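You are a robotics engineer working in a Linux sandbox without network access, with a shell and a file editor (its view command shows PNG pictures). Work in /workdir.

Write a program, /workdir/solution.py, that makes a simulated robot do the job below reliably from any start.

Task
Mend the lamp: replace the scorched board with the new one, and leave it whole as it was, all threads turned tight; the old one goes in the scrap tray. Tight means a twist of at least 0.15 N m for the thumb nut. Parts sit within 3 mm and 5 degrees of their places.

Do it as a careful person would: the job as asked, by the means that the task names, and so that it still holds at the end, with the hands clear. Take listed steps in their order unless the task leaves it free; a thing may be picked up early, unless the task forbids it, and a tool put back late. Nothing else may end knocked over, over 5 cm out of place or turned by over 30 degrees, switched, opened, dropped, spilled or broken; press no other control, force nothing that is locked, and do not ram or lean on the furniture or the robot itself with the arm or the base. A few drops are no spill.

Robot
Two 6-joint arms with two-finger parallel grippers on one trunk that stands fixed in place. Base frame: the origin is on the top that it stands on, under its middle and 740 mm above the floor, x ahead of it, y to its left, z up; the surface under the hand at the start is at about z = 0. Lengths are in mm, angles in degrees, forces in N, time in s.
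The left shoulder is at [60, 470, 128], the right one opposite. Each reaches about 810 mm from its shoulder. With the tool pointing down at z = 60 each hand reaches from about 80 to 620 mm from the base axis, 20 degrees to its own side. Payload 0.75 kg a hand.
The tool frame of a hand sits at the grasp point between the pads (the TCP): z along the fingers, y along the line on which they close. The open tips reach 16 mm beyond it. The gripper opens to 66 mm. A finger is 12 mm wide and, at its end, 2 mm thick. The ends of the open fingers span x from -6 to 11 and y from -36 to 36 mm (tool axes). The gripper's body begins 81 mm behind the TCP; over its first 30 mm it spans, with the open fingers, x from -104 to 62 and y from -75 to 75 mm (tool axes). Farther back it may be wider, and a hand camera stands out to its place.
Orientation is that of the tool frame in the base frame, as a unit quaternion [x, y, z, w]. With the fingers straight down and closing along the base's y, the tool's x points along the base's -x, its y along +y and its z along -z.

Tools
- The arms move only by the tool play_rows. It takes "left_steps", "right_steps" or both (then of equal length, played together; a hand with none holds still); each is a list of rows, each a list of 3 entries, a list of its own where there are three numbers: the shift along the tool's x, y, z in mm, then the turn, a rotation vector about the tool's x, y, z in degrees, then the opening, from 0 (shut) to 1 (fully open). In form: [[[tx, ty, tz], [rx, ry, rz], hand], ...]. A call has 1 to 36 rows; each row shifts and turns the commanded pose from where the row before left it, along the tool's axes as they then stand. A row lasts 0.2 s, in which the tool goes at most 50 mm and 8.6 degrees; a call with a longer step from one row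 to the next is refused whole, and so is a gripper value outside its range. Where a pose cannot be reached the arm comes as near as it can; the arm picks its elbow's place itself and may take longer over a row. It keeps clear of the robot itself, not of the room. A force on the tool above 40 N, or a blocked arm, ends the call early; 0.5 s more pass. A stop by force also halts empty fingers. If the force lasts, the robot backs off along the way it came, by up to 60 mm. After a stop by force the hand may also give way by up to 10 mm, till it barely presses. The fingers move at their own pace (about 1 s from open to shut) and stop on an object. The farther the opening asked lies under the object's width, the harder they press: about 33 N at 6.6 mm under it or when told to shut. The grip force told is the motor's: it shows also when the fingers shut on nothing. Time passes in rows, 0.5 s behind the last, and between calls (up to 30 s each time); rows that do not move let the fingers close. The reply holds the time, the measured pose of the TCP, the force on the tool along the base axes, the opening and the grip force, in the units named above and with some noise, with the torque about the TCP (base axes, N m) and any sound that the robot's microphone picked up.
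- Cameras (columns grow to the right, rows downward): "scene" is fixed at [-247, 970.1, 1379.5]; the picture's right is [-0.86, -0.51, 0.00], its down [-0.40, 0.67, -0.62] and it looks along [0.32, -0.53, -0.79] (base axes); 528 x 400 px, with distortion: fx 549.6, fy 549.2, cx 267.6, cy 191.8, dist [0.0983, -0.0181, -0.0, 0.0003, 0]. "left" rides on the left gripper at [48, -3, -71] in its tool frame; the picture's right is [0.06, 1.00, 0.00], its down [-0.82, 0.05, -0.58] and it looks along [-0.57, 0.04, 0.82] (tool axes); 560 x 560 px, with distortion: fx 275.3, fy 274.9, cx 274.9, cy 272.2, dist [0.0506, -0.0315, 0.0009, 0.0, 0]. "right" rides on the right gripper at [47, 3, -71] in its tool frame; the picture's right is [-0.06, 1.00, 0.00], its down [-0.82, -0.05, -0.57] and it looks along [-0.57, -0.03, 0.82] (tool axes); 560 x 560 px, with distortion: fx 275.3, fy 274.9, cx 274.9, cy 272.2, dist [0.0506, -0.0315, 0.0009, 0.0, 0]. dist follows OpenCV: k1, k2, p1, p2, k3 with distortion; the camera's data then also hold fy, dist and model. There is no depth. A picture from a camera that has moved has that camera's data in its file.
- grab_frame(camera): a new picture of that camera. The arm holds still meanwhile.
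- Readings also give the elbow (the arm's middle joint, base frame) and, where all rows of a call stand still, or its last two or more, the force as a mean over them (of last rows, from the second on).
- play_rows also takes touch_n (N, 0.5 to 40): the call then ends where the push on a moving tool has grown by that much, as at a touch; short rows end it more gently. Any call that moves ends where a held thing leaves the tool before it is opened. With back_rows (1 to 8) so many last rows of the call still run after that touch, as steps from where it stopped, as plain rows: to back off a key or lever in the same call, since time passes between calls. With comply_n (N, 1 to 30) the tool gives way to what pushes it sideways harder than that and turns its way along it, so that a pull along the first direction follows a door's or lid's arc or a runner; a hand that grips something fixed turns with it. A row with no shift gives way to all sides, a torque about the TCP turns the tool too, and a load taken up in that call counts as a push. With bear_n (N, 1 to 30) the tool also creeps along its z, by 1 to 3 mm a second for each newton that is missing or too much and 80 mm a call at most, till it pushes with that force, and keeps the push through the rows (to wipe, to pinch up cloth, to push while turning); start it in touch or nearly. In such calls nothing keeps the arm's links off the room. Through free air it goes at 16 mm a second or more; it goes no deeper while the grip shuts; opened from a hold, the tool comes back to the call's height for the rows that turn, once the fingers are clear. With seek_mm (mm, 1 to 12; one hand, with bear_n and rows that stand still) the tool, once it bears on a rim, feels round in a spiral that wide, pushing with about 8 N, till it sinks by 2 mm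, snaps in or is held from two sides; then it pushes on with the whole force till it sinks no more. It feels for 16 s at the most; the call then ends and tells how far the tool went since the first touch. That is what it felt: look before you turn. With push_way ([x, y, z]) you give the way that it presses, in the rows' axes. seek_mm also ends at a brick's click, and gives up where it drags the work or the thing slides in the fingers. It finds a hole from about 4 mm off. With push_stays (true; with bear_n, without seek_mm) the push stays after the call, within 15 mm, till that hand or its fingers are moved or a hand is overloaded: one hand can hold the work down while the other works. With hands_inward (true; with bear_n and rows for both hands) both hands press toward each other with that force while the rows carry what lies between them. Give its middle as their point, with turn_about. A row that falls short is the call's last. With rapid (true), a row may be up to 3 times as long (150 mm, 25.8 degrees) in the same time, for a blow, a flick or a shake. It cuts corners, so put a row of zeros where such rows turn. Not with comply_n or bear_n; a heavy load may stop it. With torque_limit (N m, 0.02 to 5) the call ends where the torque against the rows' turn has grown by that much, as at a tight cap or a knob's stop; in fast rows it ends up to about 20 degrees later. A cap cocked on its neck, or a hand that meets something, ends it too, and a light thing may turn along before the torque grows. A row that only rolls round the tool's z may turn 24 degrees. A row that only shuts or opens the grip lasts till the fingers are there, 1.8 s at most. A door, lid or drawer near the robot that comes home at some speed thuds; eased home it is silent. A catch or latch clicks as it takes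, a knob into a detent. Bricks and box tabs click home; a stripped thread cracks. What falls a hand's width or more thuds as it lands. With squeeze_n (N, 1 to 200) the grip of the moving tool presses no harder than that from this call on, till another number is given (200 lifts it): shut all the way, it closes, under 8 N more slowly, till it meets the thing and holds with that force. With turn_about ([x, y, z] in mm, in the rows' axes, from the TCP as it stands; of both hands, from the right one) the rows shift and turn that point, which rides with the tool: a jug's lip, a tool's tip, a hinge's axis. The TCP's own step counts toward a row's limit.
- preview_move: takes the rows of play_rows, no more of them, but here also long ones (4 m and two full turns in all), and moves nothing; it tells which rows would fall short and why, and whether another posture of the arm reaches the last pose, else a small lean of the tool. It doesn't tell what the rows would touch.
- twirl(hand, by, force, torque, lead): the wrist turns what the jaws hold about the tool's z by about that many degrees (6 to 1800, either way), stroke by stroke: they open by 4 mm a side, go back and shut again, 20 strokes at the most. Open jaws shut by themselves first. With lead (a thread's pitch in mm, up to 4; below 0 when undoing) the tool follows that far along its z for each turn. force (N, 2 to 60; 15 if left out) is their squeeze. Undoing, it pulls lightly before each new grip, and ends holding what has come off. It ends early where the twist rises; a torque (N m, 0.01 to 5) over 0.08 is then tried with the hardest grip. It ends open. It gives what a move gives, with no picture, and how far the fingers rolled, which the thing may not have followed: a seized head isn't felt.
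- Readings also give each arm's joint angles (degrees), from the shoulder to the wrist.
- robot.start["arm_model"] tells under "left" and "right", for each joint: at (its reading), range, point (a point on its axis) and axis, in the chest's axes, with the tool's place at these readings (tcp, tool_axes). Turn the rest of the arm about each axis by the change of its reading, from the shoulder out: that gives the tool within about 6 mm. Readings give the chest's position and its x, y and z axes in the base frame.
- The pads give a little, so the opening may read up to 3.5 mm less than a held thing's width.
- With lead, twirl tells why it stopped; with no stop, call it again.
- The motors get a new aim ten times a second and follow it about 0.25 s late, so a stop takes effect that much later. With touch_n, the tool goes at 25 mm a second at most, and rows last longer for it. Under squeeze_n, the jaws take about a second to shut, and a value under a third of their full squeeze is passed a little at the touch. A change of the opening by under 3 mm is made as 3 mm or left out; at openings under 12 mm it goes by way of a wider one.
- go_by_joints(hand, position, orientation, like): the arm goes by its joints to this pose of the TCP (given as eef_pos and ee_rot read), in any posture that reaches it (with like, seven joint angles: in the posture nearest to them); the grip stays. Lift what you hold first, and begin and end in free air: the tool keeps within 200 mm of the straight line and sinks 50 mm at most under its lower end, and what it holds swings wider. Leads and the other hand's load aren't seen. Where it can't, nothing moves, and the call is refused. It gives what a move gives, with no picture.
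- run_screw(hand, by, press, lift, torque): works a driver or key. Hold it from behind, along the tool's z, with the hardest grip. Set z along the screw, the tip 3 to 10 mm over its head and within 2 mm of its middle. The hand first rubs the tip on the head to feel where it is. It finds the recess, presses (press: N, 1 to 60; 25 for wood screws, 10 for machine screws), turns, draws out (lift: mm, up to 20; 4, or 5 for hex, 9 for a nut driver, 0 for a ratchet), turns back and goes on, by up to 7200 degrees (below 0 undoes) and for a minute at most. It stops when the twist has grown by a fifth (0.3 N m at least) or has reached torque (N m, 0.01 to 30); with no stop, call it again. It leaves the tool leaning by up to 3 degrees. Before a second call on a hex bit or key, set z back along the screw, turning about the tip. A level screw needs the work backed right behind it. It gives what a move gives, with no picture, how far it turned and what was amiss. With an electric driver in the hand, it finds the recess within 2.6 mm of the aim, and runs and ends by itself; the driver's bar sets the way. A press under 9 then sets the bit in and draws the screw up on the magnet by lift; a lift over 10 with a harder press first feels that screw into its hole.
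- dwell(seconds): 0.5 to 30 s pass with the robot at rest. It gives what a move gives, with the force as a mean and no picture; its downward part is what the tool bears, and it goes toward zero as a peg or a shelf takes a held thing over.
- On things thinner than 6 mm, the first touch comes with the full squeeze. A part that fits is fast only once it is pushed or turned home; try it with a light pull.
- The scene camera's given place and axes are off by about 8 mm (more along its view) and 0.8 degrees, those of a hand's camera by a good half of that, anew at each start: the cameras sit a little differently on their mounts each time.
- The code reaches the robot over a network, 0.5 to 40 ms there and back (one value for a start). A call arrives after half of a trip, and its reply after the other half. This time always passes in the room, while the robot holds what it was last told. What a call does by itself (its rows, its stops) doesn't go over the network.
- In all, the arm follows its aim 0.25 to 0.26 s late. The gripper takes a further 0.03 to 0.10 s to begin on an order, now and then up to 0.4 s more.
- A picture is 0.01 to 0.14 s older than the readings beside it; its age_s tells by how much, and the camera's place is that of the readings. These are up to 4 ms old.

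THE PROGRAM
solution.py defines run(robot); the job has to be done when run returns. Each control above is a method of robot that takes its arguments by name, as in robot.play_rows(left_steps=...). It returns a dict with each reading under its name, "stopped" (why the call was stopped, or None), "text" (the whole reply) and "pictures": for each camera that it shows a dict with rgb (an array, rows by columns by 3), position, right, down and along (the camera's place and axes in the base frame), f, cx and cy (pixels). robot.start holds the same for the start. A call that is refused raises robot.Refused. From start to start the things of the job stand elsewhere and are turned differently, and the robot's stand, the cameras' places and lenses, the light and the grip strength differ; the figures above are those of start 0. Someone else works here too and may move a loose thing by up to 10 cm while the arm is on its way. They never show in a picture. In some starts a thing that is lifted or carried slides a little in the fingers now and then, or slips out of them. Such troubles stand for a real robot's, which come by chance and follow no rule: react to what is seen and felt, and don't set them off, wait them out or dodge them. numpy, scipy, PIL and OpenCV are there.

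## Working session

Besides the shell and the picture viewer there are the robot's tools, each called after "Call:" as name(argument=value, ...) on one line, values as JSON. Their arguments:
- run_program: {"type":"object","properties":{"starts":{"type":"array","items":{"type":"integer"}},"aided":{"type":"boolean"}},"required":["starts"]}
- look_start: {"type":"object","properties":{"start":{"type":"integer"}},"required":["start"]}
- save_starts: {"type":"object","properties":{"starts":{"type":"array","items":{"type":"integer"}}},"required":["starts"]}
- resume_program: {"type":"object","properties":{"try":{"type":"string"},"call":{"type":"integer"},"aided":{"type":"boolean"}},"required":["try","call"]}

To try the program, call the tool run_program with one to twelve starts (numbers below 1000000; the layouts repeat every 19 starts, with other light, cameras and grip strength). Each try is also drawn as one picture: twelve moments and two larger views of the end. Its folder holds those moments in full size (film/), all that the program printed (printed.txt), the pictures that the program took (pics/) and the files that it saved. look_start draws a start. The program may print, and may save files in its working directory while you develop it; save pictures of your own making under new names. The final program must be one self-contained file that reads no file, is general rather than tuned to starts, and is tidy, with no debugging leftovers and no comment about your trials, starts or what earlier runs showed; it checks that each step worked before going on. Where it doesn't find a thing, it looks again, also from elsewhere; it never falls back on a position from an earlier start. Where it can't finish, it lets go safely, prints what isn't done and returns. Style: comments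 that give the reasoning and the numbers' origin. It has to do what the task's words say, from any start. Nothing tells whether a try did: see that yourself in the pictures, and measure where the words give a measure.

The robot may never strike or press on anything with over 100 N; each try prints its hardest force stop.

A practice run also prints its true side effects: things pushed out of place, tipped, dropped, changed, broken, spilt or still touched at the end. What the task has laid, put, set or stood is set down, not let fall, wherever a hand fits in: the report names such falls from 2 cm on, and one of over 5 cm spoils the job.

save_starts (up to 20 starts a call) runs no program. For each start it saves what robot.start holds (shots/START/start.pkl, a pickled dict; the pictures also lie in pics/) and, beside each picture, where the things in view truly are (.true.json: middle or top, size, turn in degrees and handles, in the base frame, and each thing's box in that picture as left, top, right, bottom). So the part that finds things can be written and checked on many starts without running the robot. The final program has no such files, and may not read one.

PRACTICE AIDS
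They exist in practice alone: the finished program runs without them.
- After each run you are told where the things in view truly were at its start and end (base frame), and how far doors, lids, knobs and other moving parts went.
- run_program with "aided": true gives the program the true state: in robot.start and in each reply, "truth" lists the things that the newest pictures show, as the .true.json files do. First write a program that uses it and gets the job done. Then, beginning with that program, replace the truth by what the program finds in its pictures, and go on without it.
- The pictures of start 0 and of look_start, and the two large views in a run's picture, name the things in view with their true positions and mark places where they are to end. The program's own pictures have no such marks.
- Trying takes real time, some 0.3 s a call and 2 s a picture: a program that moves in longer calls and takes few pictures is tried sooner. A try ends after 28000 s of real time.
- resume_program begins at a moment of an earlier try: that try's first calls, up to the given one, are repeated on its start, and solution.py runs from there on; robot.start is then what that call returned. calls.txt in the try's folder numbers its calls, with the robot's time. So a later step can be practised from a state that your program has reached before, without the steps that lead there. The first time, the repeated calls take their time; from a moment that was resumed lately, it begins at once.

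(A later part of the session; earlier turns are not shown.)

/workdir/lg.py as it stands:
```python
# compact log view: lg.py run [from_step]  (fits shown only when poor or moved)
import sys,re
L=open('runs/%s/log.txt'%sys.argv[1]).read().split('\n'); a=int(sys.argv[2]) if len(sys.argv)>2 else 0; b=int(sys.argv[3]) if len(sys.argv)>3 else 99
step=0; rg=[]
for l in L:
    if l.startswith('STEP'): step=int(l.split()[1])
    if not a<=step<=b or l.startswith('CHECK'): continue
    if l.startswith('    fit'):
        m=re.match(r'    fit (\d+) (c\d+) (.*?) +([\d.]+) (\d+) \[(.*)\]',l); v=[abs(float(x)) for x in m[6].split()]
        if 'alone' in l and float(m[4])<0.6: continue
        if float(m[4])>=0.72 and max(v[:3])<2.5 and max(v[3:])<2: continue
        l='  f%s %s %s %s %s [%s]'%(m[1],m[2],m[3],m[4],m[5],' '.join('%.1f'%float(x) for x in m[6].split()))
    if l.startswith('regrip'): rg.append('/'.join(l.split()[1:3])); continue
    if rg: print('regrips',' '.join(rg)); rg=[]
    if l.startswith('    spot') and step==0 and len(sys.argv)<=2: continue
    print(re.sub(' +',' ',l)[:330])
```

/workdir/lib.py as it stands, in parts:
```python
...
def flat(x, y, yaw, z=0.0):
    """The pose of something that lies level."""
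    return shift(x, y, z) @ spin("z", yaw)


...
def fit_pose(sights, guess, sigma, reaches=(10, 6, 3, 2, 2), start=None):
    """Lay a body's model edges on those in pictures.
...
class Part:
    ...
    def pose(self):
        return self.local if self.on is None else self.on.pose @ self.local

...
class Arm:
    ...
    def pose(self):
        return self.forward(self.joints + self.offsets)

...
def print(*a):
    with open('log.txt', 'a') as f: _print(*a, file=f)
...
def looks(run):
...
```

```bash
cd /workdir; python3 lg.py 028_start17 2 2 | grep -v alone | cut -c1-170 | head -14; echo; python3 lg.py 028_start2 9 9 | grep -v alone| cut -c1-170 | head -16; echo; python3 lg.py 028_start8 10 10 | grep -v "alone\| tw "| cut -c1-170 | head -16; echo;  python3 lg.py 028_start15 5 5 | grep -v alone| cut -c1-170 | head -20
```

```text
STEP 2 take off the second nut call 150 t 226
regrips 53.7/19.0 54.0/20.5 54.6/20.5 55.6/20.5 56.5/20.1 57.6/19.8 58.1/19.0 59.3/19.0 59.9/19.0
 f194 c216 second nut 0.08 5 [-0.1 1.6 0.4 -0.0 -0.0 -0.0]
Could not take off the second nut: the second nut is not between the fingers.
STEP 2 take off the second nut call 221 t 330
 f201 c225 second nut 0.15 10 [-1.3 1.0 -0.1 -0.0 -0.0 0.0]
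 spot 211 c227 lamp case 0.82 285 [276.85 99.42 0.42] -85.0 0.1 0.62s
 f224 c230 second nut 0.24 9 [3.3 -1.2 -0.9 0.0 0.0 0.0]
 spot 234 c232 lamp case 0.81 284 [276.97 99.59 0.27] -84.9 0.1 0.57s
 f253 c235 second nut 0.31 11 [4.1 -0.9 -1.0 0.0 0.0 0.0]
 spot 263 c237 lamp case 0.81 285 [277.29 99.61 0.18] -84.9 0.1 0.57s
 f276 c240 second nut 0.32 11 [4.2 -0.9 -1.0 0.0 0.0 0.0]
 spot 286 c242 lamp case 0.77 272 [277.23 99.46 0.22] -84.8 0.1 0.52s
Could not take off the second nut: the second nut is not where it should be.

STEP 9 turn the first nut tight call 497 t 657
 f354 c504 first nut 0.52 28 [-0.4 0.2 -0.1 0.0 0.0 0.0]
Could not turn the first nut tight: the first nut is not between the fingers.
STEP 9 turn the first nut tight call 509 t 672
 f362 c516 first nut 0.52 30 [-0.2 -0.1 -0.1 0.0 -0.0 0.0]
Could not turn the first nut tight: the first nut is not between the fingers.
STEP 9 turn the first nut tight call 521 t 686
 f370 c528 first nut 0.51 29 [-0.3 -0.1 -0.1 0.0 -0.0 0.0]
Could not turn the first nut tight: the first nut is not between the fingers.
STEP 9 turn the first nut tight call 533 t 698
 f378 c540 first nut 0.67 35 [-0.3 0.1 -0.0 0.0 0.0 -0.0]
 f386 c547 first nut 0.69 22 [0.3 0.1 0.0 0.0 -0.1 -0.0]
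lower first nut -1.5 [-0.81 -0.95] [ 0.5 -0.01 0.88 0.1 0.46 0.2 ]
regrips 61.1/19.5 60.1/19.2 59.2/19.3 58.4/19.2 57.3/19.3 56.5/19.0 55.7/19.2
 [call 625 play_rows t=820] {'torque_limit': 0.15} stopped in row 8 (left hand): the torque grew by the amount asked; the commanded pose is now the measured one
regrips 55.3/19.2

STEP 10 turn the second nut tight call 584 t 769
 f381 c591 second nut 0.63 33 [-0.6 0.3 0.5 -0.0 0.0 -0.0]
lower second nut -1.5 [1.24 1.25] [ 0.18 0.04 -1.25 -0.01 -0.12 -0.11]
regrips 63.5/20.5 62.6/20.5 61.8/20.1 61.1/20.1 60.1/19.4 59.1/19.0 58.4/19.0
 [call 670 play_rows t=887] {'torque_limit': 0.15} stopped in row 5 (left hand): the torque grew by the amount asked; the commanded pose is now the measured one
 f406 c675 second nut 0.96 44 [-1.0 -2.5 -0.8 -0.0 -0.0 0.0]
regrips 57.6/20.5
twists [0.22, 0.21, 0.17, 0.08, 0.1, 0.03, -0.04, 0.09, 0.25, 0.28] 19.0
Could not turn the second nut tight: the second nut binds before it is home.
STEP 10 turn the second nut tight call 693 t 915
regrips 57.6/19.4
 [call 705 play_rows t=927] {'torque_limit': 0.15} stopped in row 3 (left hand): the torque grew by the amount asked; the commanded pose is now the measured one
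regrips 57.4/20.1
twists [0.08, 0.06, 0.0, 0.05, 0.2, 0.32] 19.4
Could not turn the second nut tight: the second nut binds before it is home.
STEP 10 turn the second nut tight call 724 t 947

STEP 5 lay the scorched board in the scrap tray call 268 t 375
lower scorched board 6 [4.72 4.69] [ 0.49 0.11 1.29 -0.01 -0.15 0.08]
lower scorched board -1.5 [0.44 1.03] [ 0.24 1.18 -0.73 0.3 -0.08 0.04]
 spot 192 c315 scrap tray 0.9 31 [ 244.61 -195.76 1.62] 73.6 0.9 0.21s
Could not lay the scorched board in the scrap tray: the views of the scrap tray do not agree.
STEP 5 lay the scorched board in the scrap tray call 329 t 457
 spot 193 c342 scrap tray 0.89 30 [ 244.8 -195.69 1.39] 73.6 0.8 0.20s
Could not lay the scorched board in the scrap tray: the views of the scrap tray do not agree.
STEP 5 lay the scorched board in the scrap tray call 356 t 497
 spot 194 c369 scrap tray 0.89 31 [ 243.82 -196.22 2.28] 73.6 0.8 0.17s
Could not lay the scorched board in the scrap tray: the views of the scrap tray do not agree.
STEP 5 lay the scorched board in the scrap tray call 383 t 537
 spot 195 c396 scrap tray 0.89 31 [ 246.07 -194.71 0.02] 73.5 0.8 0.20s
Could not lay the scorched board in the scrap tray: the views of the scrap tray do not agree.
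STEP 5 lay the scorched board in the scrap tray call 410 t 576
 spot 196 c423 scrap tray 0.89 31 [ 244.69 -195.56 1.06] 73.6 0.8 0.19s
Could not lay the scorched board in the scrap tray: the views of the scrap tray do not agree.
STEP 5 lay the scorched board in the scrap tray call 437 t 616
 spot 197 c450 scrap tray 0.9 31 [ 244.67 -195.1 1.1 ] 73.6 0.8 0.17s
Could not lay the scorched board in the scrap tray: the views of the scrap tray do not agree.
```

```bash
cd /workdir; cat > pk.py <<'EOF'
# pk.py out cols scale run:call[:x0,y0,x1,y1] ... montage of program pictures by call number (or overlay oNNN)
from lib import *
import sys
ims=[]; cache={}
for a in sys.argv[4:]:
    t=a.split(':'); run='runs/'+t[0]
    if t[1][0]=='o': im=cv2.resize(cv2.imread('%s/%s.jpg'%(run,t[1])),None,fx=1,fy=1); k=2; lab=t[1]
    else:
        if run not in cache: cache[run]=looks(run)
        p=min(cache[run],key=lambda p:abs(p.n-int(t[1]))); im=cv2.resize(p.rgb[:,:,::-1],None,fx=2,fy=2,interpolation=cv2.INTER_CUBIC); lab='c%d'%p.n
    if len(t)>2: x0,y0,x1,y1=[2*int(v) for v in t[2].split(',')]; im=im[y0:y1,x0:x1]
    s=int(sys.argv[3]); im=cv2.resize(im,(s,s),interpolation=cv2.INTER_AREA); cv2.putText(im,t[0][4:]+' '+lab,(4,16),0,.5,(0,255,255),1); ims.append(im)
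c=int(sys.argv[2])
while len(ims)%c: ims.append(ims[0]*0)
cv2.imwrite(sys.argv[1],np.vstack([np.hstack(ims[i:i+c]) for i in range(0,len(ims),c)]))
EOF
python3 pk.py v/a.png 4 340 028_start17:203:190,150,370,330 028_start17:210:190,150,370,330 028_start17:216 028_start17:225 028_start2:o354:190,150,370,330 028_start8:675:190,150,370,330 028_start15:313 028_start15:317; python3 - <<'EOF'
from lib import *
for p in looks('runs/028_start17'):
    if 190<p.n<226: print(p.n,p.hand[:3,3],round(p.joints[5]),p.width,[(t['centre'],t['tilt']) for t in p.truth if t['name']=='thumb nut' and 'centre' in t and t['centre'][1]<100])
print([ (p.n,p.balance) for p in looks('runs/028_start15') if p.side=='right'][:3])
EOF
sed -n 208,217p runs/028_start17/calls.txt | tr '\n' ';'
```

```text
192 [288.28  -3.11  75.91] -160 38.0 [([289.0, 2.0, 67.0], 0)]
198 [287.97  -2.35  76.29] -160 38.0 [([289.0, 2.0, 68.0], 0)]
203 [287.84  -2.47  76.59] -160 38.0 [([289.0, 2.0, 68.0], 0)]
208 [287.76  -2.09  76.59] -160 38.0 [([289.0, 2.0, 69.0], 0)]
216 [286.59  -0.3   76.92] -160 38.0 [([346.0, -7.0, 10.0], 90)]
225 [288.22  -2.36 127.91] 5 40.3 [([346.0, -7.0, 10.0], 90)]
[(301, array([1.24, 1.31, 2.01])), (303, array([1.24, 1.31, 2.01])), (305, array([1.24, 1.31, 2.01]))]
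208 312.8 s grab_frame;209 313.8 s play_rows;210 314.7 s play_rows;211 315.6 s play_rows;212 316.6 s play_rows;213 319.9 s play_rows;214 321.3 s play_rows;215 324.6 s play_rows;216 324.7 s grab_frame;217 325.5 s go_by_joints;
```

View /workdir/v/a.png

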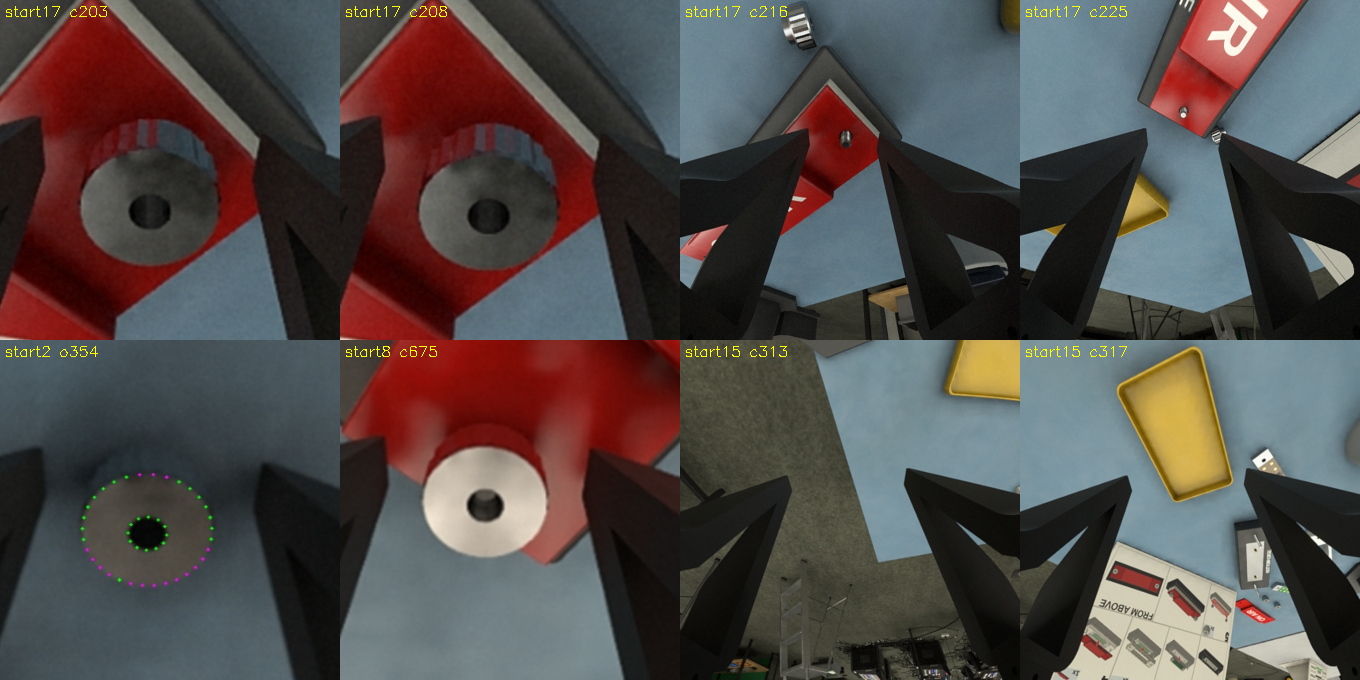

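```bash
cd /workdir; cat > t22.py <<'EOF'
from lib import *
import lib,sys
# nut height error in regrip pictures, for several gammas
runs=['028_start%d'%s for s in (1,2,3,6,8,12,13,14,15,16,17,18)]
for run in runs:
    L=[p for p in looks('runs/'+run) if p.side=='left' and 36<p.width<42 and p.hand[2,3]<82]
    res={}
    for p in L:
        ts=[t for t in p.truth if t['name']=='thumb nut' and 'centre' in t and np.hypot(*(np.array(t['centre'][:2])-p.hand[:2,3]))<14 and t['tilt']<3]
        if not ts: continue
        z=ts[0]['centre'][2]-8; key=('tab' if z<5 else 'stud', int(p.hand[1,3]>np.mean([q.hand[1,3] for q in L if q.hand[2,3]>60])) if z>5 else 0, p.joints[5]>0 if z>5 else 0)
        row=[]
        for g in (1,1.6,2.2):
            lin=cv2.GaussianBlur((p.rgb.astype(np.float32)/255)**g,(0,0),0.7); p.smooth=(lin*255*(1 if g==1 else 1.5)).astype(np.float32)
            f=fit_pose([(p,p.pose,nut_edges)],flat(*p.hand[:2,3],0,z),(4,4,6,.1,.1,.1))
            row.append(f.pose[2,3]-z if f.share>.4 else np.nan)
        res.setdefault(key,[]).append(row)
    print(run[4:],' | '.join('%s %s'%(k[0],np.nanmean(v,0).round(1)) for k,v in sorted(res.items())),flush=True)
EOF
python3 t22.py 2>/dev/null; python3 lg.py 028_start8 6 6 | cut -c1-150
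```

```text
start1 stud [-0.5 -0.6 -0.4] | stud [-0.4 -0.5 -0.7] | tab [-1.5 -1.5 -1.6]
start2 stud [-0.1 -0.7 -1. ] | stud [-0.3 -0.6 -0.9] | stud [-0.6 -0.5  0.2] | stud [ 0.  -0.4 -0.7] | tab [-1.  -1.  -1.1]
start3 stud [-1.3 -1.2 -1.1] | stud [-1.1 -1.2 -1.3] | stud [0.3 0.2 0.3] | stud [0.3 0.2 0.1] | tab [0.9 0.8 0.7]
start6 stud [0.7 0.6 0.7] | stud [0.7 0.6 0.4] | stud [-1.  -1.  -0.7] | stud [-0.7 -0.9 -1.1] | tab [-1.9 -2.  -2.1]
start8 stud [-0.5 -0.7 -0.8] | stud [-0.4 -0.6 -0.8] | tab [-2.4 -2.5 -2.5]
start12 stud [-1.5 -1.5 -1.3] | stud [-1.3 -1.4 -1.5] | stud [-0.1 -0.1  0. ] | stud [0.3 0.2 0.2] | tab [ 0.1  0.  -0. ]
start13 stud [-0.4 -0.6 -0.7] | stud [-0.3 -0.4 -0.6] | stud [-0.3 -0.4 -0.3] | stud [-0.1 -0.2 -0.4] | tab [-0.1 -0.1 -0.2]
start14 stud [0.4 0.2 0.4] | stud [0.6 0.4 0.3] | stud [-0.6 -0.8 -0.9] | stud [-0.6 -0.8 -1. ] | tab [-2.1 -2.1 -2.2]
start15 stud [-0.1 -0.2 -0.3] | stud [ 0.1 -0.1 -0.2] | stud [-0.5 -0.5 -0.4] | stud [-0.5 -0.7 -0.7] | tab [-1.3 -1.3 -1.2]
start16 stud [-0.2 -0.4 -0.4] | stud [-0.1 -0.3 -0.5] | stud [-0.4 -0.5 -0.5] | stud [-0.2 -0.4 -0.5] | tab [-1.4 -1.5 -1.5]
start17 stud [-1.3 -1.5 -1.6] | stud [-0.1 -0.   0.2] | stud [ 0.1 -0.1 -0.3] | tab [-0.2 -0.2 -0.3]
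start18 stud [-0.9 -1.2 -1.3] | stud [-0.9 -1.1 -1.3] | stud [-0.2 -0.2  0.2] | stud [-0.1 -0.3 -0.4] | tab [-1.2 -1.2 -1.2]
STEP 6 fit the new board call 339 t 472
 f299 c356 lamp case 0.02 9 [-0.5 -0.2 -0.1 0.0 0.0 -0.9]
 spot 300 c358 lamp case 0.98 181 [194.94 40.3 -0.37] -112.1 0.0 0.12s
lower new board 4.0 [3.35 3.12] [ 0.56 0.03 0.76 -0.07 0.14 0.17]
lower new board -1.5 [2.78 2.35] [ 0.46 0.27 -2.56 -0.06 0.44 0.18]
Could not fit the new board: the new board does not go on.
STEP 6 fit the new board call 378 t 513
lower new board 4.0 [3.5 3.33] [ 0.19 0.35 0.58 -0.06 0.07 -0.09]
lower new board -1.5 [2.73 2.34] [ 0.36 0.01 -2.53 -0.15 0.17 0.11]
Could not fit the new board: the new board does not go on.
STEP 6 fit the new board call 409 t 542
lower new board 4.0 [4.05 3.29] [ 0.28 0.01 0.33 -0.34 0.2 0.13]
lower new board -1.5 [2.6 2.23] [ 0.19 0.82 -2.41 -0.1 0.26 0.21]
```

```bash
cd /workdir; python3 lg.py 028_start8 5 5 | cut -c1-150;  python3 lg.py 028_start8 7 9 | grep -v "alone\| tw "| cut -c1-150; grep "^cal" runs/028_start8/log.txt; python3 - <<'EOF'
from lib import *
last=None
for p in looks('runs/028_start8'):
    t=[(t['centre'],t['yaw'],t['tilt']) for t in p.truth if t['name']=='lamp case' and 'centre' in t]
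    if t and (last is None or np.abs(np.array(t[0][0])-last).max()>1.5): print(p.n,p.side,p.hand[:3,3],t); last=np.array(t[0][0])
EOF
grep "fit.*lamp case" runs/028_start8/log.txt | awk '{print $3,$6,$7,$8,$9,$10,$11,$12}' | grep -v alone | tr '\n' ';' | cut -c1-1800
```

```text
STEP 5 lay the scorched board in the scrap tray call 270 t 382
 spot 249 c289 scrap tray 0.93 42 [ 320.48 -247.26 -2.49] -57.8 0.3 0.20s
 spot 250 c289 scrap tray 0.96 64 [ 306.9 -247.36 -7.14] -56.8 1.9 0.20s
 spot 251 c289 scrap tray 0.97 72 [ 313.75 -241. 0.68] -57.4 1.9 0.19s
 spot 266 c289 scrap tray 0.0 20 [ 329.16 -239.38 2.94] -57.2 1.8 0.32s
 spot 267 c291 scrap tray 0.97 81 [ 318.61 -246.48 -1.64] -58.2 2.0 0.10s
 spot 268 c293 scrap tray 0.97 79 [ 320.43 -249.08 -2.25] -58.4 2.0 0.10s
 spot 269 c295 scrap tray 0.97 81 [ 320.73 -247.89 -0.43] -58.3 2.3 0.10s
 spot 270 c297 scrap tray 0.97 62 [ 322.61 -249.29 1.61] -58.7 1.7 0.11s
 spot 271 c299 scrap tray 0.98 100 [ 320.45 -249.82 -3.35] -58.5 2.4 0.11s
cal right 5 [ 0. -0.38 0.26 -2.4 0.09 1.72 0.01 -0. -0.02 -0.01 -0. -0.01 15.13 1.62 -1.21] 2.7
 f278 c304 scorched board 0.23 62 [-2.1 1.9 -0.0 -0.0 0.0 -0.8]
 spot 279 c307 lamp case 0.98 443 [215. 43.07 1.77] -111.0 0.0 0.15s
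lower scorched board 6 [6.22 6.15] [ 0.32 0.48 -0.19 -0.15 0.18 -0.16]
lower scorched board -1.5 [0.53 0.94] [-0.52 -0.25 -0.74 -0.02 0.44 0.02]
STEP 7 put back the reflector call 430 t 560
lower reflector 27.0 [24.86 24.65] [ 0.7 -0.34 2.24 -0.07 -0. 0.25]
lower reflector -1.5 [1.17 1.98] [ 1.05 0.62 -1.57 0.24 -0.09 0.1 ]
STEP 8 put back the lens call 460 t 600
lower lens 9.0 [10. 9.35] [ 0.18 0.18 -0.68 -0.12 0.24 0.24]
lower lens -1.5 [0.75 1.34] [ 0.35 0.31 -1.05 0.17 -0.08 0.24]
STEP 9 turn the first nut tight call 490 t 638
lower first nut -1.5 [-0.13 -0.04] [ 0.2 0.04 0.09 -0.14 -0.26 -0.04]
regrips 60.4/19.0 59.4/19.0 58.8/19.0 58.1/19.4 57.1/19.0 56.1/19.8 55.5/19.0
 [call 573 play_rows t=758] {'torque_limit': 0.15} stopped in row 5 (left hand): the torque grew by the amount asked; the commanded pose is now the me
regrips 54.6/20.1
twists [0.28] 20.5
cal left 5 [  0.    -0.66   0.84   5.88  -0.32   0.85   0.03   0.01  -0.11   0.15   0.06   0.07  26.34 -24.31   1.69] 26.0
cal right 5 [ 0.   -0.38  0.26 -2.4   0.09  1.72  0.01 -0.   -0.02 -0.01 -0.   -0.01 15.13  1.62 -1.21] 2.7
7 left [277.86 368.23 250.35] [([211.0, 46.0, 33.0], -110.0, 0)]
181 left [157.81 -57.54  81.34] [([209.0, 46.0, 33.0], -110.0, 0)]
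570 left [230.58 137.44  74.19] [([208.0, 48.0, 33.0], -110.0, 0)]
642 left [155.51 -55.63  80.81] [([206.0, 48.0, 33.0], -110.0, 0)]
675 left [149.66 -53.34  79.13] [([204.0, 50.0, 33.0], -112.0, 0)]
710 left [148.41 -52.8   76.34] [([202.0, 51.0, 33.0], -113.0, 0)]
774 left [147.04 -52.16  77.95] [([201.0, 53.0, 33.0], -113.0, 0)]
c356 0.02 9 [-0.53 -0.23 -0.13 0. 0.;c361 0.97 72 [ 0.17 0.23 -0.4 -0.02;c382 0.97 74 [ 0.06 -0.01 0.01 -0.02;c413 0.97 58 [-0.13 0.02 0.12 -0.02 -0.07;c430 0.97 329 [ 0.62 0.09 1.43 -0.08;c445 0.98 154 [-0.75 0.1 -1.08 -0.03 -0.11;c460 0.98 408 [ 0.44 0.15 1.27 -0.03;c475 0.99 195 [-1.37 -0.81 -0.78 -0.01 -0.01;c490 0.96 270 [ 0.02 0.34 0.23 0.21;c509 0.95 78 [ 0.05 -0.5 -1.01 0.05;c521 0.98 116 [-0.2 -0.53 -0.74 -0.06 0.01;c599 0.92 49 [ 0.84 0.41 2.18 -0.01;c613 0.92 111 [-0.68 -0.99 1.76 0.02 -0.04;
```

```bash
cd /workdir && wc -l src/*.py && cat src/a_base.py
```

```text
   98 src/a_base.py
  245 src/b_vision.py
  124 src/c_parts.py
  293 src/d_arm.py
   78 src/e_table.py
  577 src/f_job.py
 1415 total
import contextlib
import itertools

import cv2
import numpy as np
from scipy.optimize import least_squares
from scipy.spatial.transform import Rotation


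class Mishap(Exception):
    """A step did not work; it may be tried again."""


# ---------------------------------------------------------------- geometry

def turn(vector):
    return cv2.Rodrigues(np.array(vector, float))[0]


def rotvec(matrix):
    return Rotation.from_matrix(matrix).as_rotvec()


def frame(rotation=np.eye(3), origin=(0, 0, 0)):
    pose = np.eye(4)
    pose[:3, :3] = rotation
    pose[:3, 3] = origin
    return pose


def shift(x=0.0, y=0.0, z=0.0):
    return frame(origin=(x, y, z))


def spin(axis, degrees):
    return frame(turn(np.eye(3)["xyz".index(axis)] * np.radians(degrees)))


def flat(x, y, yaw, z=0.0):
    """The pose of something that lies level."""
    return shift(x, y, z) @ spin("z", yaw)


def inv(pose):
    return frame(pose[:3, :3].T, -pose[:3, :3].T @ pose[:3, 3])


def apply(pose, points):
    return np.asarray(points, float) @ pose[:3, :3].T + pose[:3, 3]


def twist(six):
    return frame(turn(six[3:]), six[:3])


def untwist(pose):
    return np.r_[pose[:3, 3], rotvec(pose[:3, :3])]


def unit(v):
    return v / np.maximum(np.linalg.norm(v, axis=-1, keepdims=True), 1e-12)


def yaw_of(pose):
    return np.degrees(np.arctan2(pose[1, 0], pose[0, 0]))


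def tilt_of(pose):
    return np.degrees(np.arccos(min(1.0, abs(pose[2, 2]))))


def levelled(pose, z):
    return flat(pose[0, 3], pose[1, 3], yaw_of(pose), z)


def raised(pose, z):
    """The same pose, lifted to z if it lies lower."""
    return shift(z=max(0.0, z - pose[2, 3])) @ pose


def wrap(degrees, period=360.0):
    return (degrees + period / 2) % period - period / 2


def gap(goal, pose):
    """What is missing from pose to goal, along and about the base's axes (mm, radians)."""
    return np.r_[goal[:3, 3] - pose[:3, 3], rotvec(goal[:3, :3] @ pose[:3, :3].T)]


def apart(a, b):
    """Distance of two poses, seen from above."""
    return float(np.hypot(*(a[:2, 3] - b[:2, 3])))


TO_RADIANS = np.r_[1, 1, 1, [np.pi / 180] * 3]  # for three lengths and three angles

# Fingers straight down; the camera then looks along the +x of the frame that this is put on.
DOWN = spin("y", 180)
```

```bash
cd /workdir && cat src/b_vision.py
```

```text
# ---------------------------------------------------------------- pictures

class Picture:
    """One camera picture, its lens and (as .pose) where the camera is believed to be."""

    def __init__(self, data):
        axes = np.array([data["right"], data["down"], data["along"]], float).T
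        self.pose = frame(Rotation.from_matrix(axes).as_matrix(), data["position"])
        self.focal = np.array([data["f"], data.get("fy", data["f"])], float)
        self.centre = np.array([data["cx"], data["cy"]], float)
        self.dist = np.array(data.get("dist", np.zeros(5)), float)
        self.rgb = np.asarray(data["rgb"])
        self.smooth = cv2.GaussianBlur(self.rgb.astype(np.float32), (0, 0), 0.7)
        self.size = np.array(self.rgb.shape[1::-1])
        self.hidden = np.zeros(self.rgb.shape[:2], np.uint8)
        self.balance = np.ones(3)

    def pixel(self, points):
        """Project points given in the camera's frame."""
        depth = np.maximum(points[..., 2], 1e-3)
        x, y = points[..., 0] / depth, points[..., 1] / depth
        k1, k2, p1, p2, k3 = self.dist
        r2 = np.minimum(x * x + y * y, 2.2)  # beyond the picture's corner the polynomial folds back
        gain = 1 + r2 * (k1 + r2 * (k2 + r2 * k3))
        bent = [x * gain + 2 * p1 * x * y + p2 * (r2 + 2 * x * x),
                y * gain + p1 * (r2 + 2 * y * y) + 2 * p2 * x * y]
        return np.stack(bent, -1) * self.focal + self.centre

    def shows(self, points):
        """Pixels of points in the camera's frame, and whether each is in the picture and not behind a finger."""
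        pixels = self.pixel(points)
        ok = (points[..., 2] > 15) & (pixels > 3).all(-1) & (pixels < self.size - 4).all(-1)
        whole = np.clip(np.round(pixels), 0, self.size - 1).astype(int)
        return pixels, ok & (self.hidden[whole[..., 1], whole[..., 0]] == 0)

    def sample(self, pixels, image=None):
        pixels = np.clip(pixels, -9, 9999).astype(np.float32)
        return cv2.remap(self.smooth if image is None else image, pixels[..., 0], pixels[..., 1],
                         cv2.INTER_LINEAR, borderMode=cv2.BORDER_REPLICATE)


# An edge is a row of 12 numbers: point, tangent, outward direction, and the way in RGB
# in which the inside differs from the outside (zeros: any way).
RED, YELLOW, PALE = (1, -0.5, -0.5), (0.5, 0.2, -0.7), (-0.3, 0.6, 0.6)
DARK, BRIGHT, ANY = (-0.3, -0.3, -0.5), (0.5, 0.3, 0.2), (0, 0, 0)


def edge_rows(points, tangent, outward, sense):
    return np.hstack([points] + [np.broadcast_to(v, points.shape) for v in (tangent, outward, sense)])


def line(start, end, outward, sense, pitch=3.0):
    start, end = np.array(start, float), np.array(end, float)
    count = max(2, int(np.linalg.norm(end - start) / pitch))
    points = start + (end - start) * ((np.arange(count) + 0.5) / count)[:, None]
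    return edge_rows(points, unit(end - start), outward, sense)


def ring(centre, radius, sense, count=20):
    angle = (np.arange(count) + 0.5) * 2 * np.pi / count
    outward = np.c_[np.cos(angle), np.sin(angle), 0 * angle]
    return edge_rows(np.array(centre) + radius * outward, np.cross([0, 0, 1], outward), outward, sense)


def outline(box, eye, sense, rounding=0.0, pitch=3.0):
    """The silhouette of a box (centre, half sizes) with rounded edges, as seen from eye."""
    centre, core = np.array(box[0], float), np.array(box[1], float) - rounding
    rows = [np.zeros((0, 12))]
    for a in range(3):
        along, b, c = np.eye(3)[a], (a + 1) % 3, (a + 2) % 3
        for side_b, side_c in ((-1, -1), (-1, 1), (1, -1), (1, 1)):
            middle = centre + np.eye(3)[b] * side_b * core[b] + np.eye(3)[c] * side_c * core[c]
            sight = (eye - middle) * (1 - along)
            lean = min(1.0, rounding / np.linalg.norm(sight))
            for hand in (-1, 1):
                outward = hand * np.cross(along, unit(sight)) * np.sqrt(1 - lean ** 2) + unit(sight) * lean
                if outward[b] * side_b > 0 and outward[c] * side_c > 0:
                    at = middle + rounding * outward
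                    rows.append(line(at - along * core[a], at + along * core[a], outward, sense, pitch))
    return np.vstack(rows)


def crosses(eye, points, box, margin=0.0, beyond=False):
    """Whether the sight lines to points meet a box on their way (or, with beyond, anywhere)."""
    sight = points - eye
    sight = np.where(abs(sight) < 1e-9, 1e-9, sight)
    half = np.array(box[1]) + margin
    near, far = (box[0] - half - eye) / sight, (box[0] + half - eye) / sight
    enter, leave = np.minimum(near, far).max(1), np.maximum(near, far).min(1)
    return (enter < leave) & (leave > 0) & (beyond | (enter < 1))


def covered(eye, points, covers, margin, beyond=False):
    """Which points lie behind any of the covers, each a pose and its boxes."""
    hidden = np.zeros(len(points), bool)
    for pose, boxes in covers:
        for box in boxes:
            hidden |= crosses(apply(inv(pose), eye), apply(inv(pose), points), box, margin, beyond)
    return hidden


def measure_edges(picture, pose, edges, reach):
    """Look across each visible model edge, reach pixels to either side, for the colour step that suits it.

    Returns those edges, the pixels found, the normals in the picture and a weight from 0 to 1."""
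    pixels, ok = picture.shows(apply(pose, edges[:, :3]))
    edges, pixels = edges[ok], pixels[ok]
    if len(edges) == 0:
        return edges, pixels, pixels, np.zeros(0)
    tangent = unit(picture.pixel(apply(pose, edges[:, :3] + 0.1 * edges[:, 3:6])) - pixels)
    normal = tangent[:, ::-1] * [1, -1]
    outward = picture.pixel(apply(pose, edges[:, :3] + 0.1 * edges[:, 6:9])) - pixels
    normal *= np.where((outward * normal).sum(1) < 0, -1, 1)[:, None]
    steps = np.arange(-reach - 1, reach + 1.01, 0.5)
    across = pixels[:, None] + steps[None, :, None] * normal[:, None]
    profile = sum(picture.sample(across + k * tangent[:, None]) for k in (-1.2, 0, 1.2)) / 3
    slope, steps = profile[:, :-2] - profile[:, 2:], steps[1:-1]
    sense = edges[:, 9:12]
    score = np.where(sense.any(1)[:, None], np.einsum("nmc,nc->nm", slope, sense),
                     np.linalg.norm(slope, axis=2) / np.sqrt(3))
    peak = np.zeros(score.shape, bool)
    peak[:, 1:-1] = (score[:, 1:-1] >= score[:, :-2]) & (score[:, 1:-1] > score[:, 2:])
    merit = np.sqrt(np.maximum(score, 0)) * np.exp(-0.5 * (steps / (0.8 * reach)) ** 2)
    best = np.clip(np.argmax(np.where(peak, merit, -1), 1), 1, len(steps) - 2)
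    each = np.arange(len(edges))
    left, top, right = score[each, best - 1], score[each, best], score[each, best + 1]
    offset = steps[best] + 0.25 * np.clip((left - right) / np.minimum(left - 2 * top + right, -1e-6), -1, 1)
    # Grain makes steps of about 2 grey levels per pixel; from 12 on an edge counts fully.
    weight = np.where(peak[each, best], np.clip((top - 2) / 10, 0, 1), 0)
    return edges, pixels + offset[:, None] * normal, normal, weight


GOOD, SURE = 0.6, 0.85  # a fit is believed from the first share on; in clear view true ones pass the second


class Fit:
    """A fitted pose, the share of its edges that the pictures bear out, and how firmly they pin it."""

    def __init__(self, pose, share=0.0, count=0, firmness=np.zeros((6, 6))):
        self.pose, self.share, self.count, self.firmness = pose, share, count, firmness

    def __lt__(self, other):
        return self.share * self.count < other.share * other.count


def fit_pose(sights, guess, sigma, reaches=(10, 6, 3, 2, 2), start=None):
    """Lay a body's model edges on those in pictures.

    sights: (picture, the camera's pose, edges as a function of the eye in the body's frame).
    sigma says how far the body may lie off the guess: mm along and degrees about its own axes."""
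    prior = np.diag(1 / (sigma * TO_RADIANS) ** 2)
    pose = guess if start is None else start
    for reach in reaches:
        found = []
        for picture, camera, edges in sights:
            seen = inv(camera) @ pose
            found.append(measure_edges(picture, seen, edges(inv(seen)[:3, 3]), reach))
        weight = np.concatenate([f[3] for f in found])
        if len(weight) < 8:
            return Fit(pose)

        def misses(at):
            return np.concatenate([((pixels - picture.pixel(apply(inv(camera) @ at, rows[:, :3]))) * normal).sum(1)
                                   for (picture, camera, _), (rows, pixels, normal, _) in zip(sights, found)])

        miss = misses(pose)
        slopes = np.stack([(miss - misses(pose @ twist(np.eye(6)[k] * step))) / step
                           for k, step in enumerate([1e-2] * 3 + [1e-4] * 3)], 1)
        for round_ in range(4):
            scale = max(0.5, reach / (2 + round_))
            trust = weight / (1 + (miss / scale) ** 2) ** 2 / (2 * scale) ** 2
            firmness = slopes.T @ (slopes * trust[:, None])
            pull = slopes.T @ (trust * miss) + prior @ untwist(inv(pose) @ guess)
            pose = pose @ twist(np.linalg.solve(firmness + prior, pull))
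            miss = misses(pose)
    # Play between parts and glare on white ones put an edge up to 0.9 mm off: 1 to 2 pixels, by its distance.
    # A long part still matches most of its edges when it is off lengthwise, so x and y are judged apart.
    good = (abs(miss) < np.clip(0.9 * np.linalg.norm(slopes[:, :3], axis=1), 1, 2)) & (weight > 0.25)
    bearing = 1 - np.vstack([f[0] for f in found])[:, 3:5] ** 2
    return Fit(pose, float((good @ bearing / (bearing.sum(0) + 1)).min()), int((good & (abs(miss) < 1)).sum()), firmness)


def from_above(picture, pose, half, step):
    """The picture as it lies on the xy plane of pose: balanced colours, where they are known, and the points."""
    x, y = np.meshgrid(np.arange(-half[0], half[0] + step / 2, step), np.arange(-half[1], half[1] + step / 2, step))
    points = apply(pose, np.stack([x, y, 0 * x], -1))
    pixels, known = picture.shows(apply(inv(picture.pose), points))
    return picture.sample(pixels) * picture.balance, known, points


# Each camera's brightness and cast are balanced so that the blue-grey table top reads as this.
TABLE_RGB = np.array([128.0, 150.0, 160.0])


def is_table(r, g, b):
    return (r < 0.925 * g) & (b > 0.98 * g) & (g > 40)


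def is_other(r, g, b):
    return ~is_table(r, g, b)


def is_red(r, g, b):
    return (r - g > 0.16 * r + 6) & (g - b < 0.6 * (r - g))


def is_green(r, g, b):
    return (g - r > 0.1 * g + 3) & (g - b > 0.1 * g + 3)


def is_yellow(r, g, b):
    return (g - b > 0.3 * r + 6) & (r > g)


def is_white(r, g, b):
    return (r > 0.925 * g) & (b > 0.8 * r) & (g > 120)


def find_patch(picture, colour, boxes, around, span, yaws, covers):
    """Where a level patch of one colour, shaped like the boxes from above, lies within span of the pose around.

    Returns the pose and a score: 1 where all of it is seen in that colour and none of its surroundings."""
    half = np.max([np.abs(centre) + half for centre, half in boxes], 0)[:2]
    step = float(np.clip(half[1] / 5, 2, 4))
    rgb, known, points = from_above(picture, around, [span + half[0] + 12] * 2, step)
    known[known] = ~covered(picture.pose[:3, 3], points[known], covers, 2.0, True)
    suits = colour(*np.moveaxis(rgb, -1, 0))
    coloured, other = (known & suits).astype(np.float32), (known & ~suits).astype(np.float32)
    radius = int(np.linalg.norm(half + 12) / step)
    x, y = np.meshgrid(*[np.arange(-radius, radius + 1) * step] * 2)
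    far = np.linalg.norm(points[..., :2] - around[:2, 3], axis=-1) > span
    best = (around, -1.0)
    for yaw in yaws:
        own = apply(spin("z", -yaw), np.stack([x, y, 0 * x], -1))
        out = np.min([(abs(own - centre) - half)[..., :2].max(-1) for centre, half in boxes], 0)
        inside, rim = (out <= 0).astype(np.float32), ((out > 0) & (out < 12)).astype(np.float32)
        score = (cv2.filter2D(coloured, -1, inside - rim, borderType=cv2.BORDER_CONSTANT)
                 - 0.5 * cv2.filter2D(other, -1, inside, borderType=cv2.BORDER_CONSTANT)) / inside.sum()
        score[far] = -1
        at = np.unravel_index(np.argmax(score), score.shape)
        if score[at] > best[1]:
            best = (frame(around[:3, :3], points[at]) @ spin("z", yaw), float(score[at]))
    return best
```

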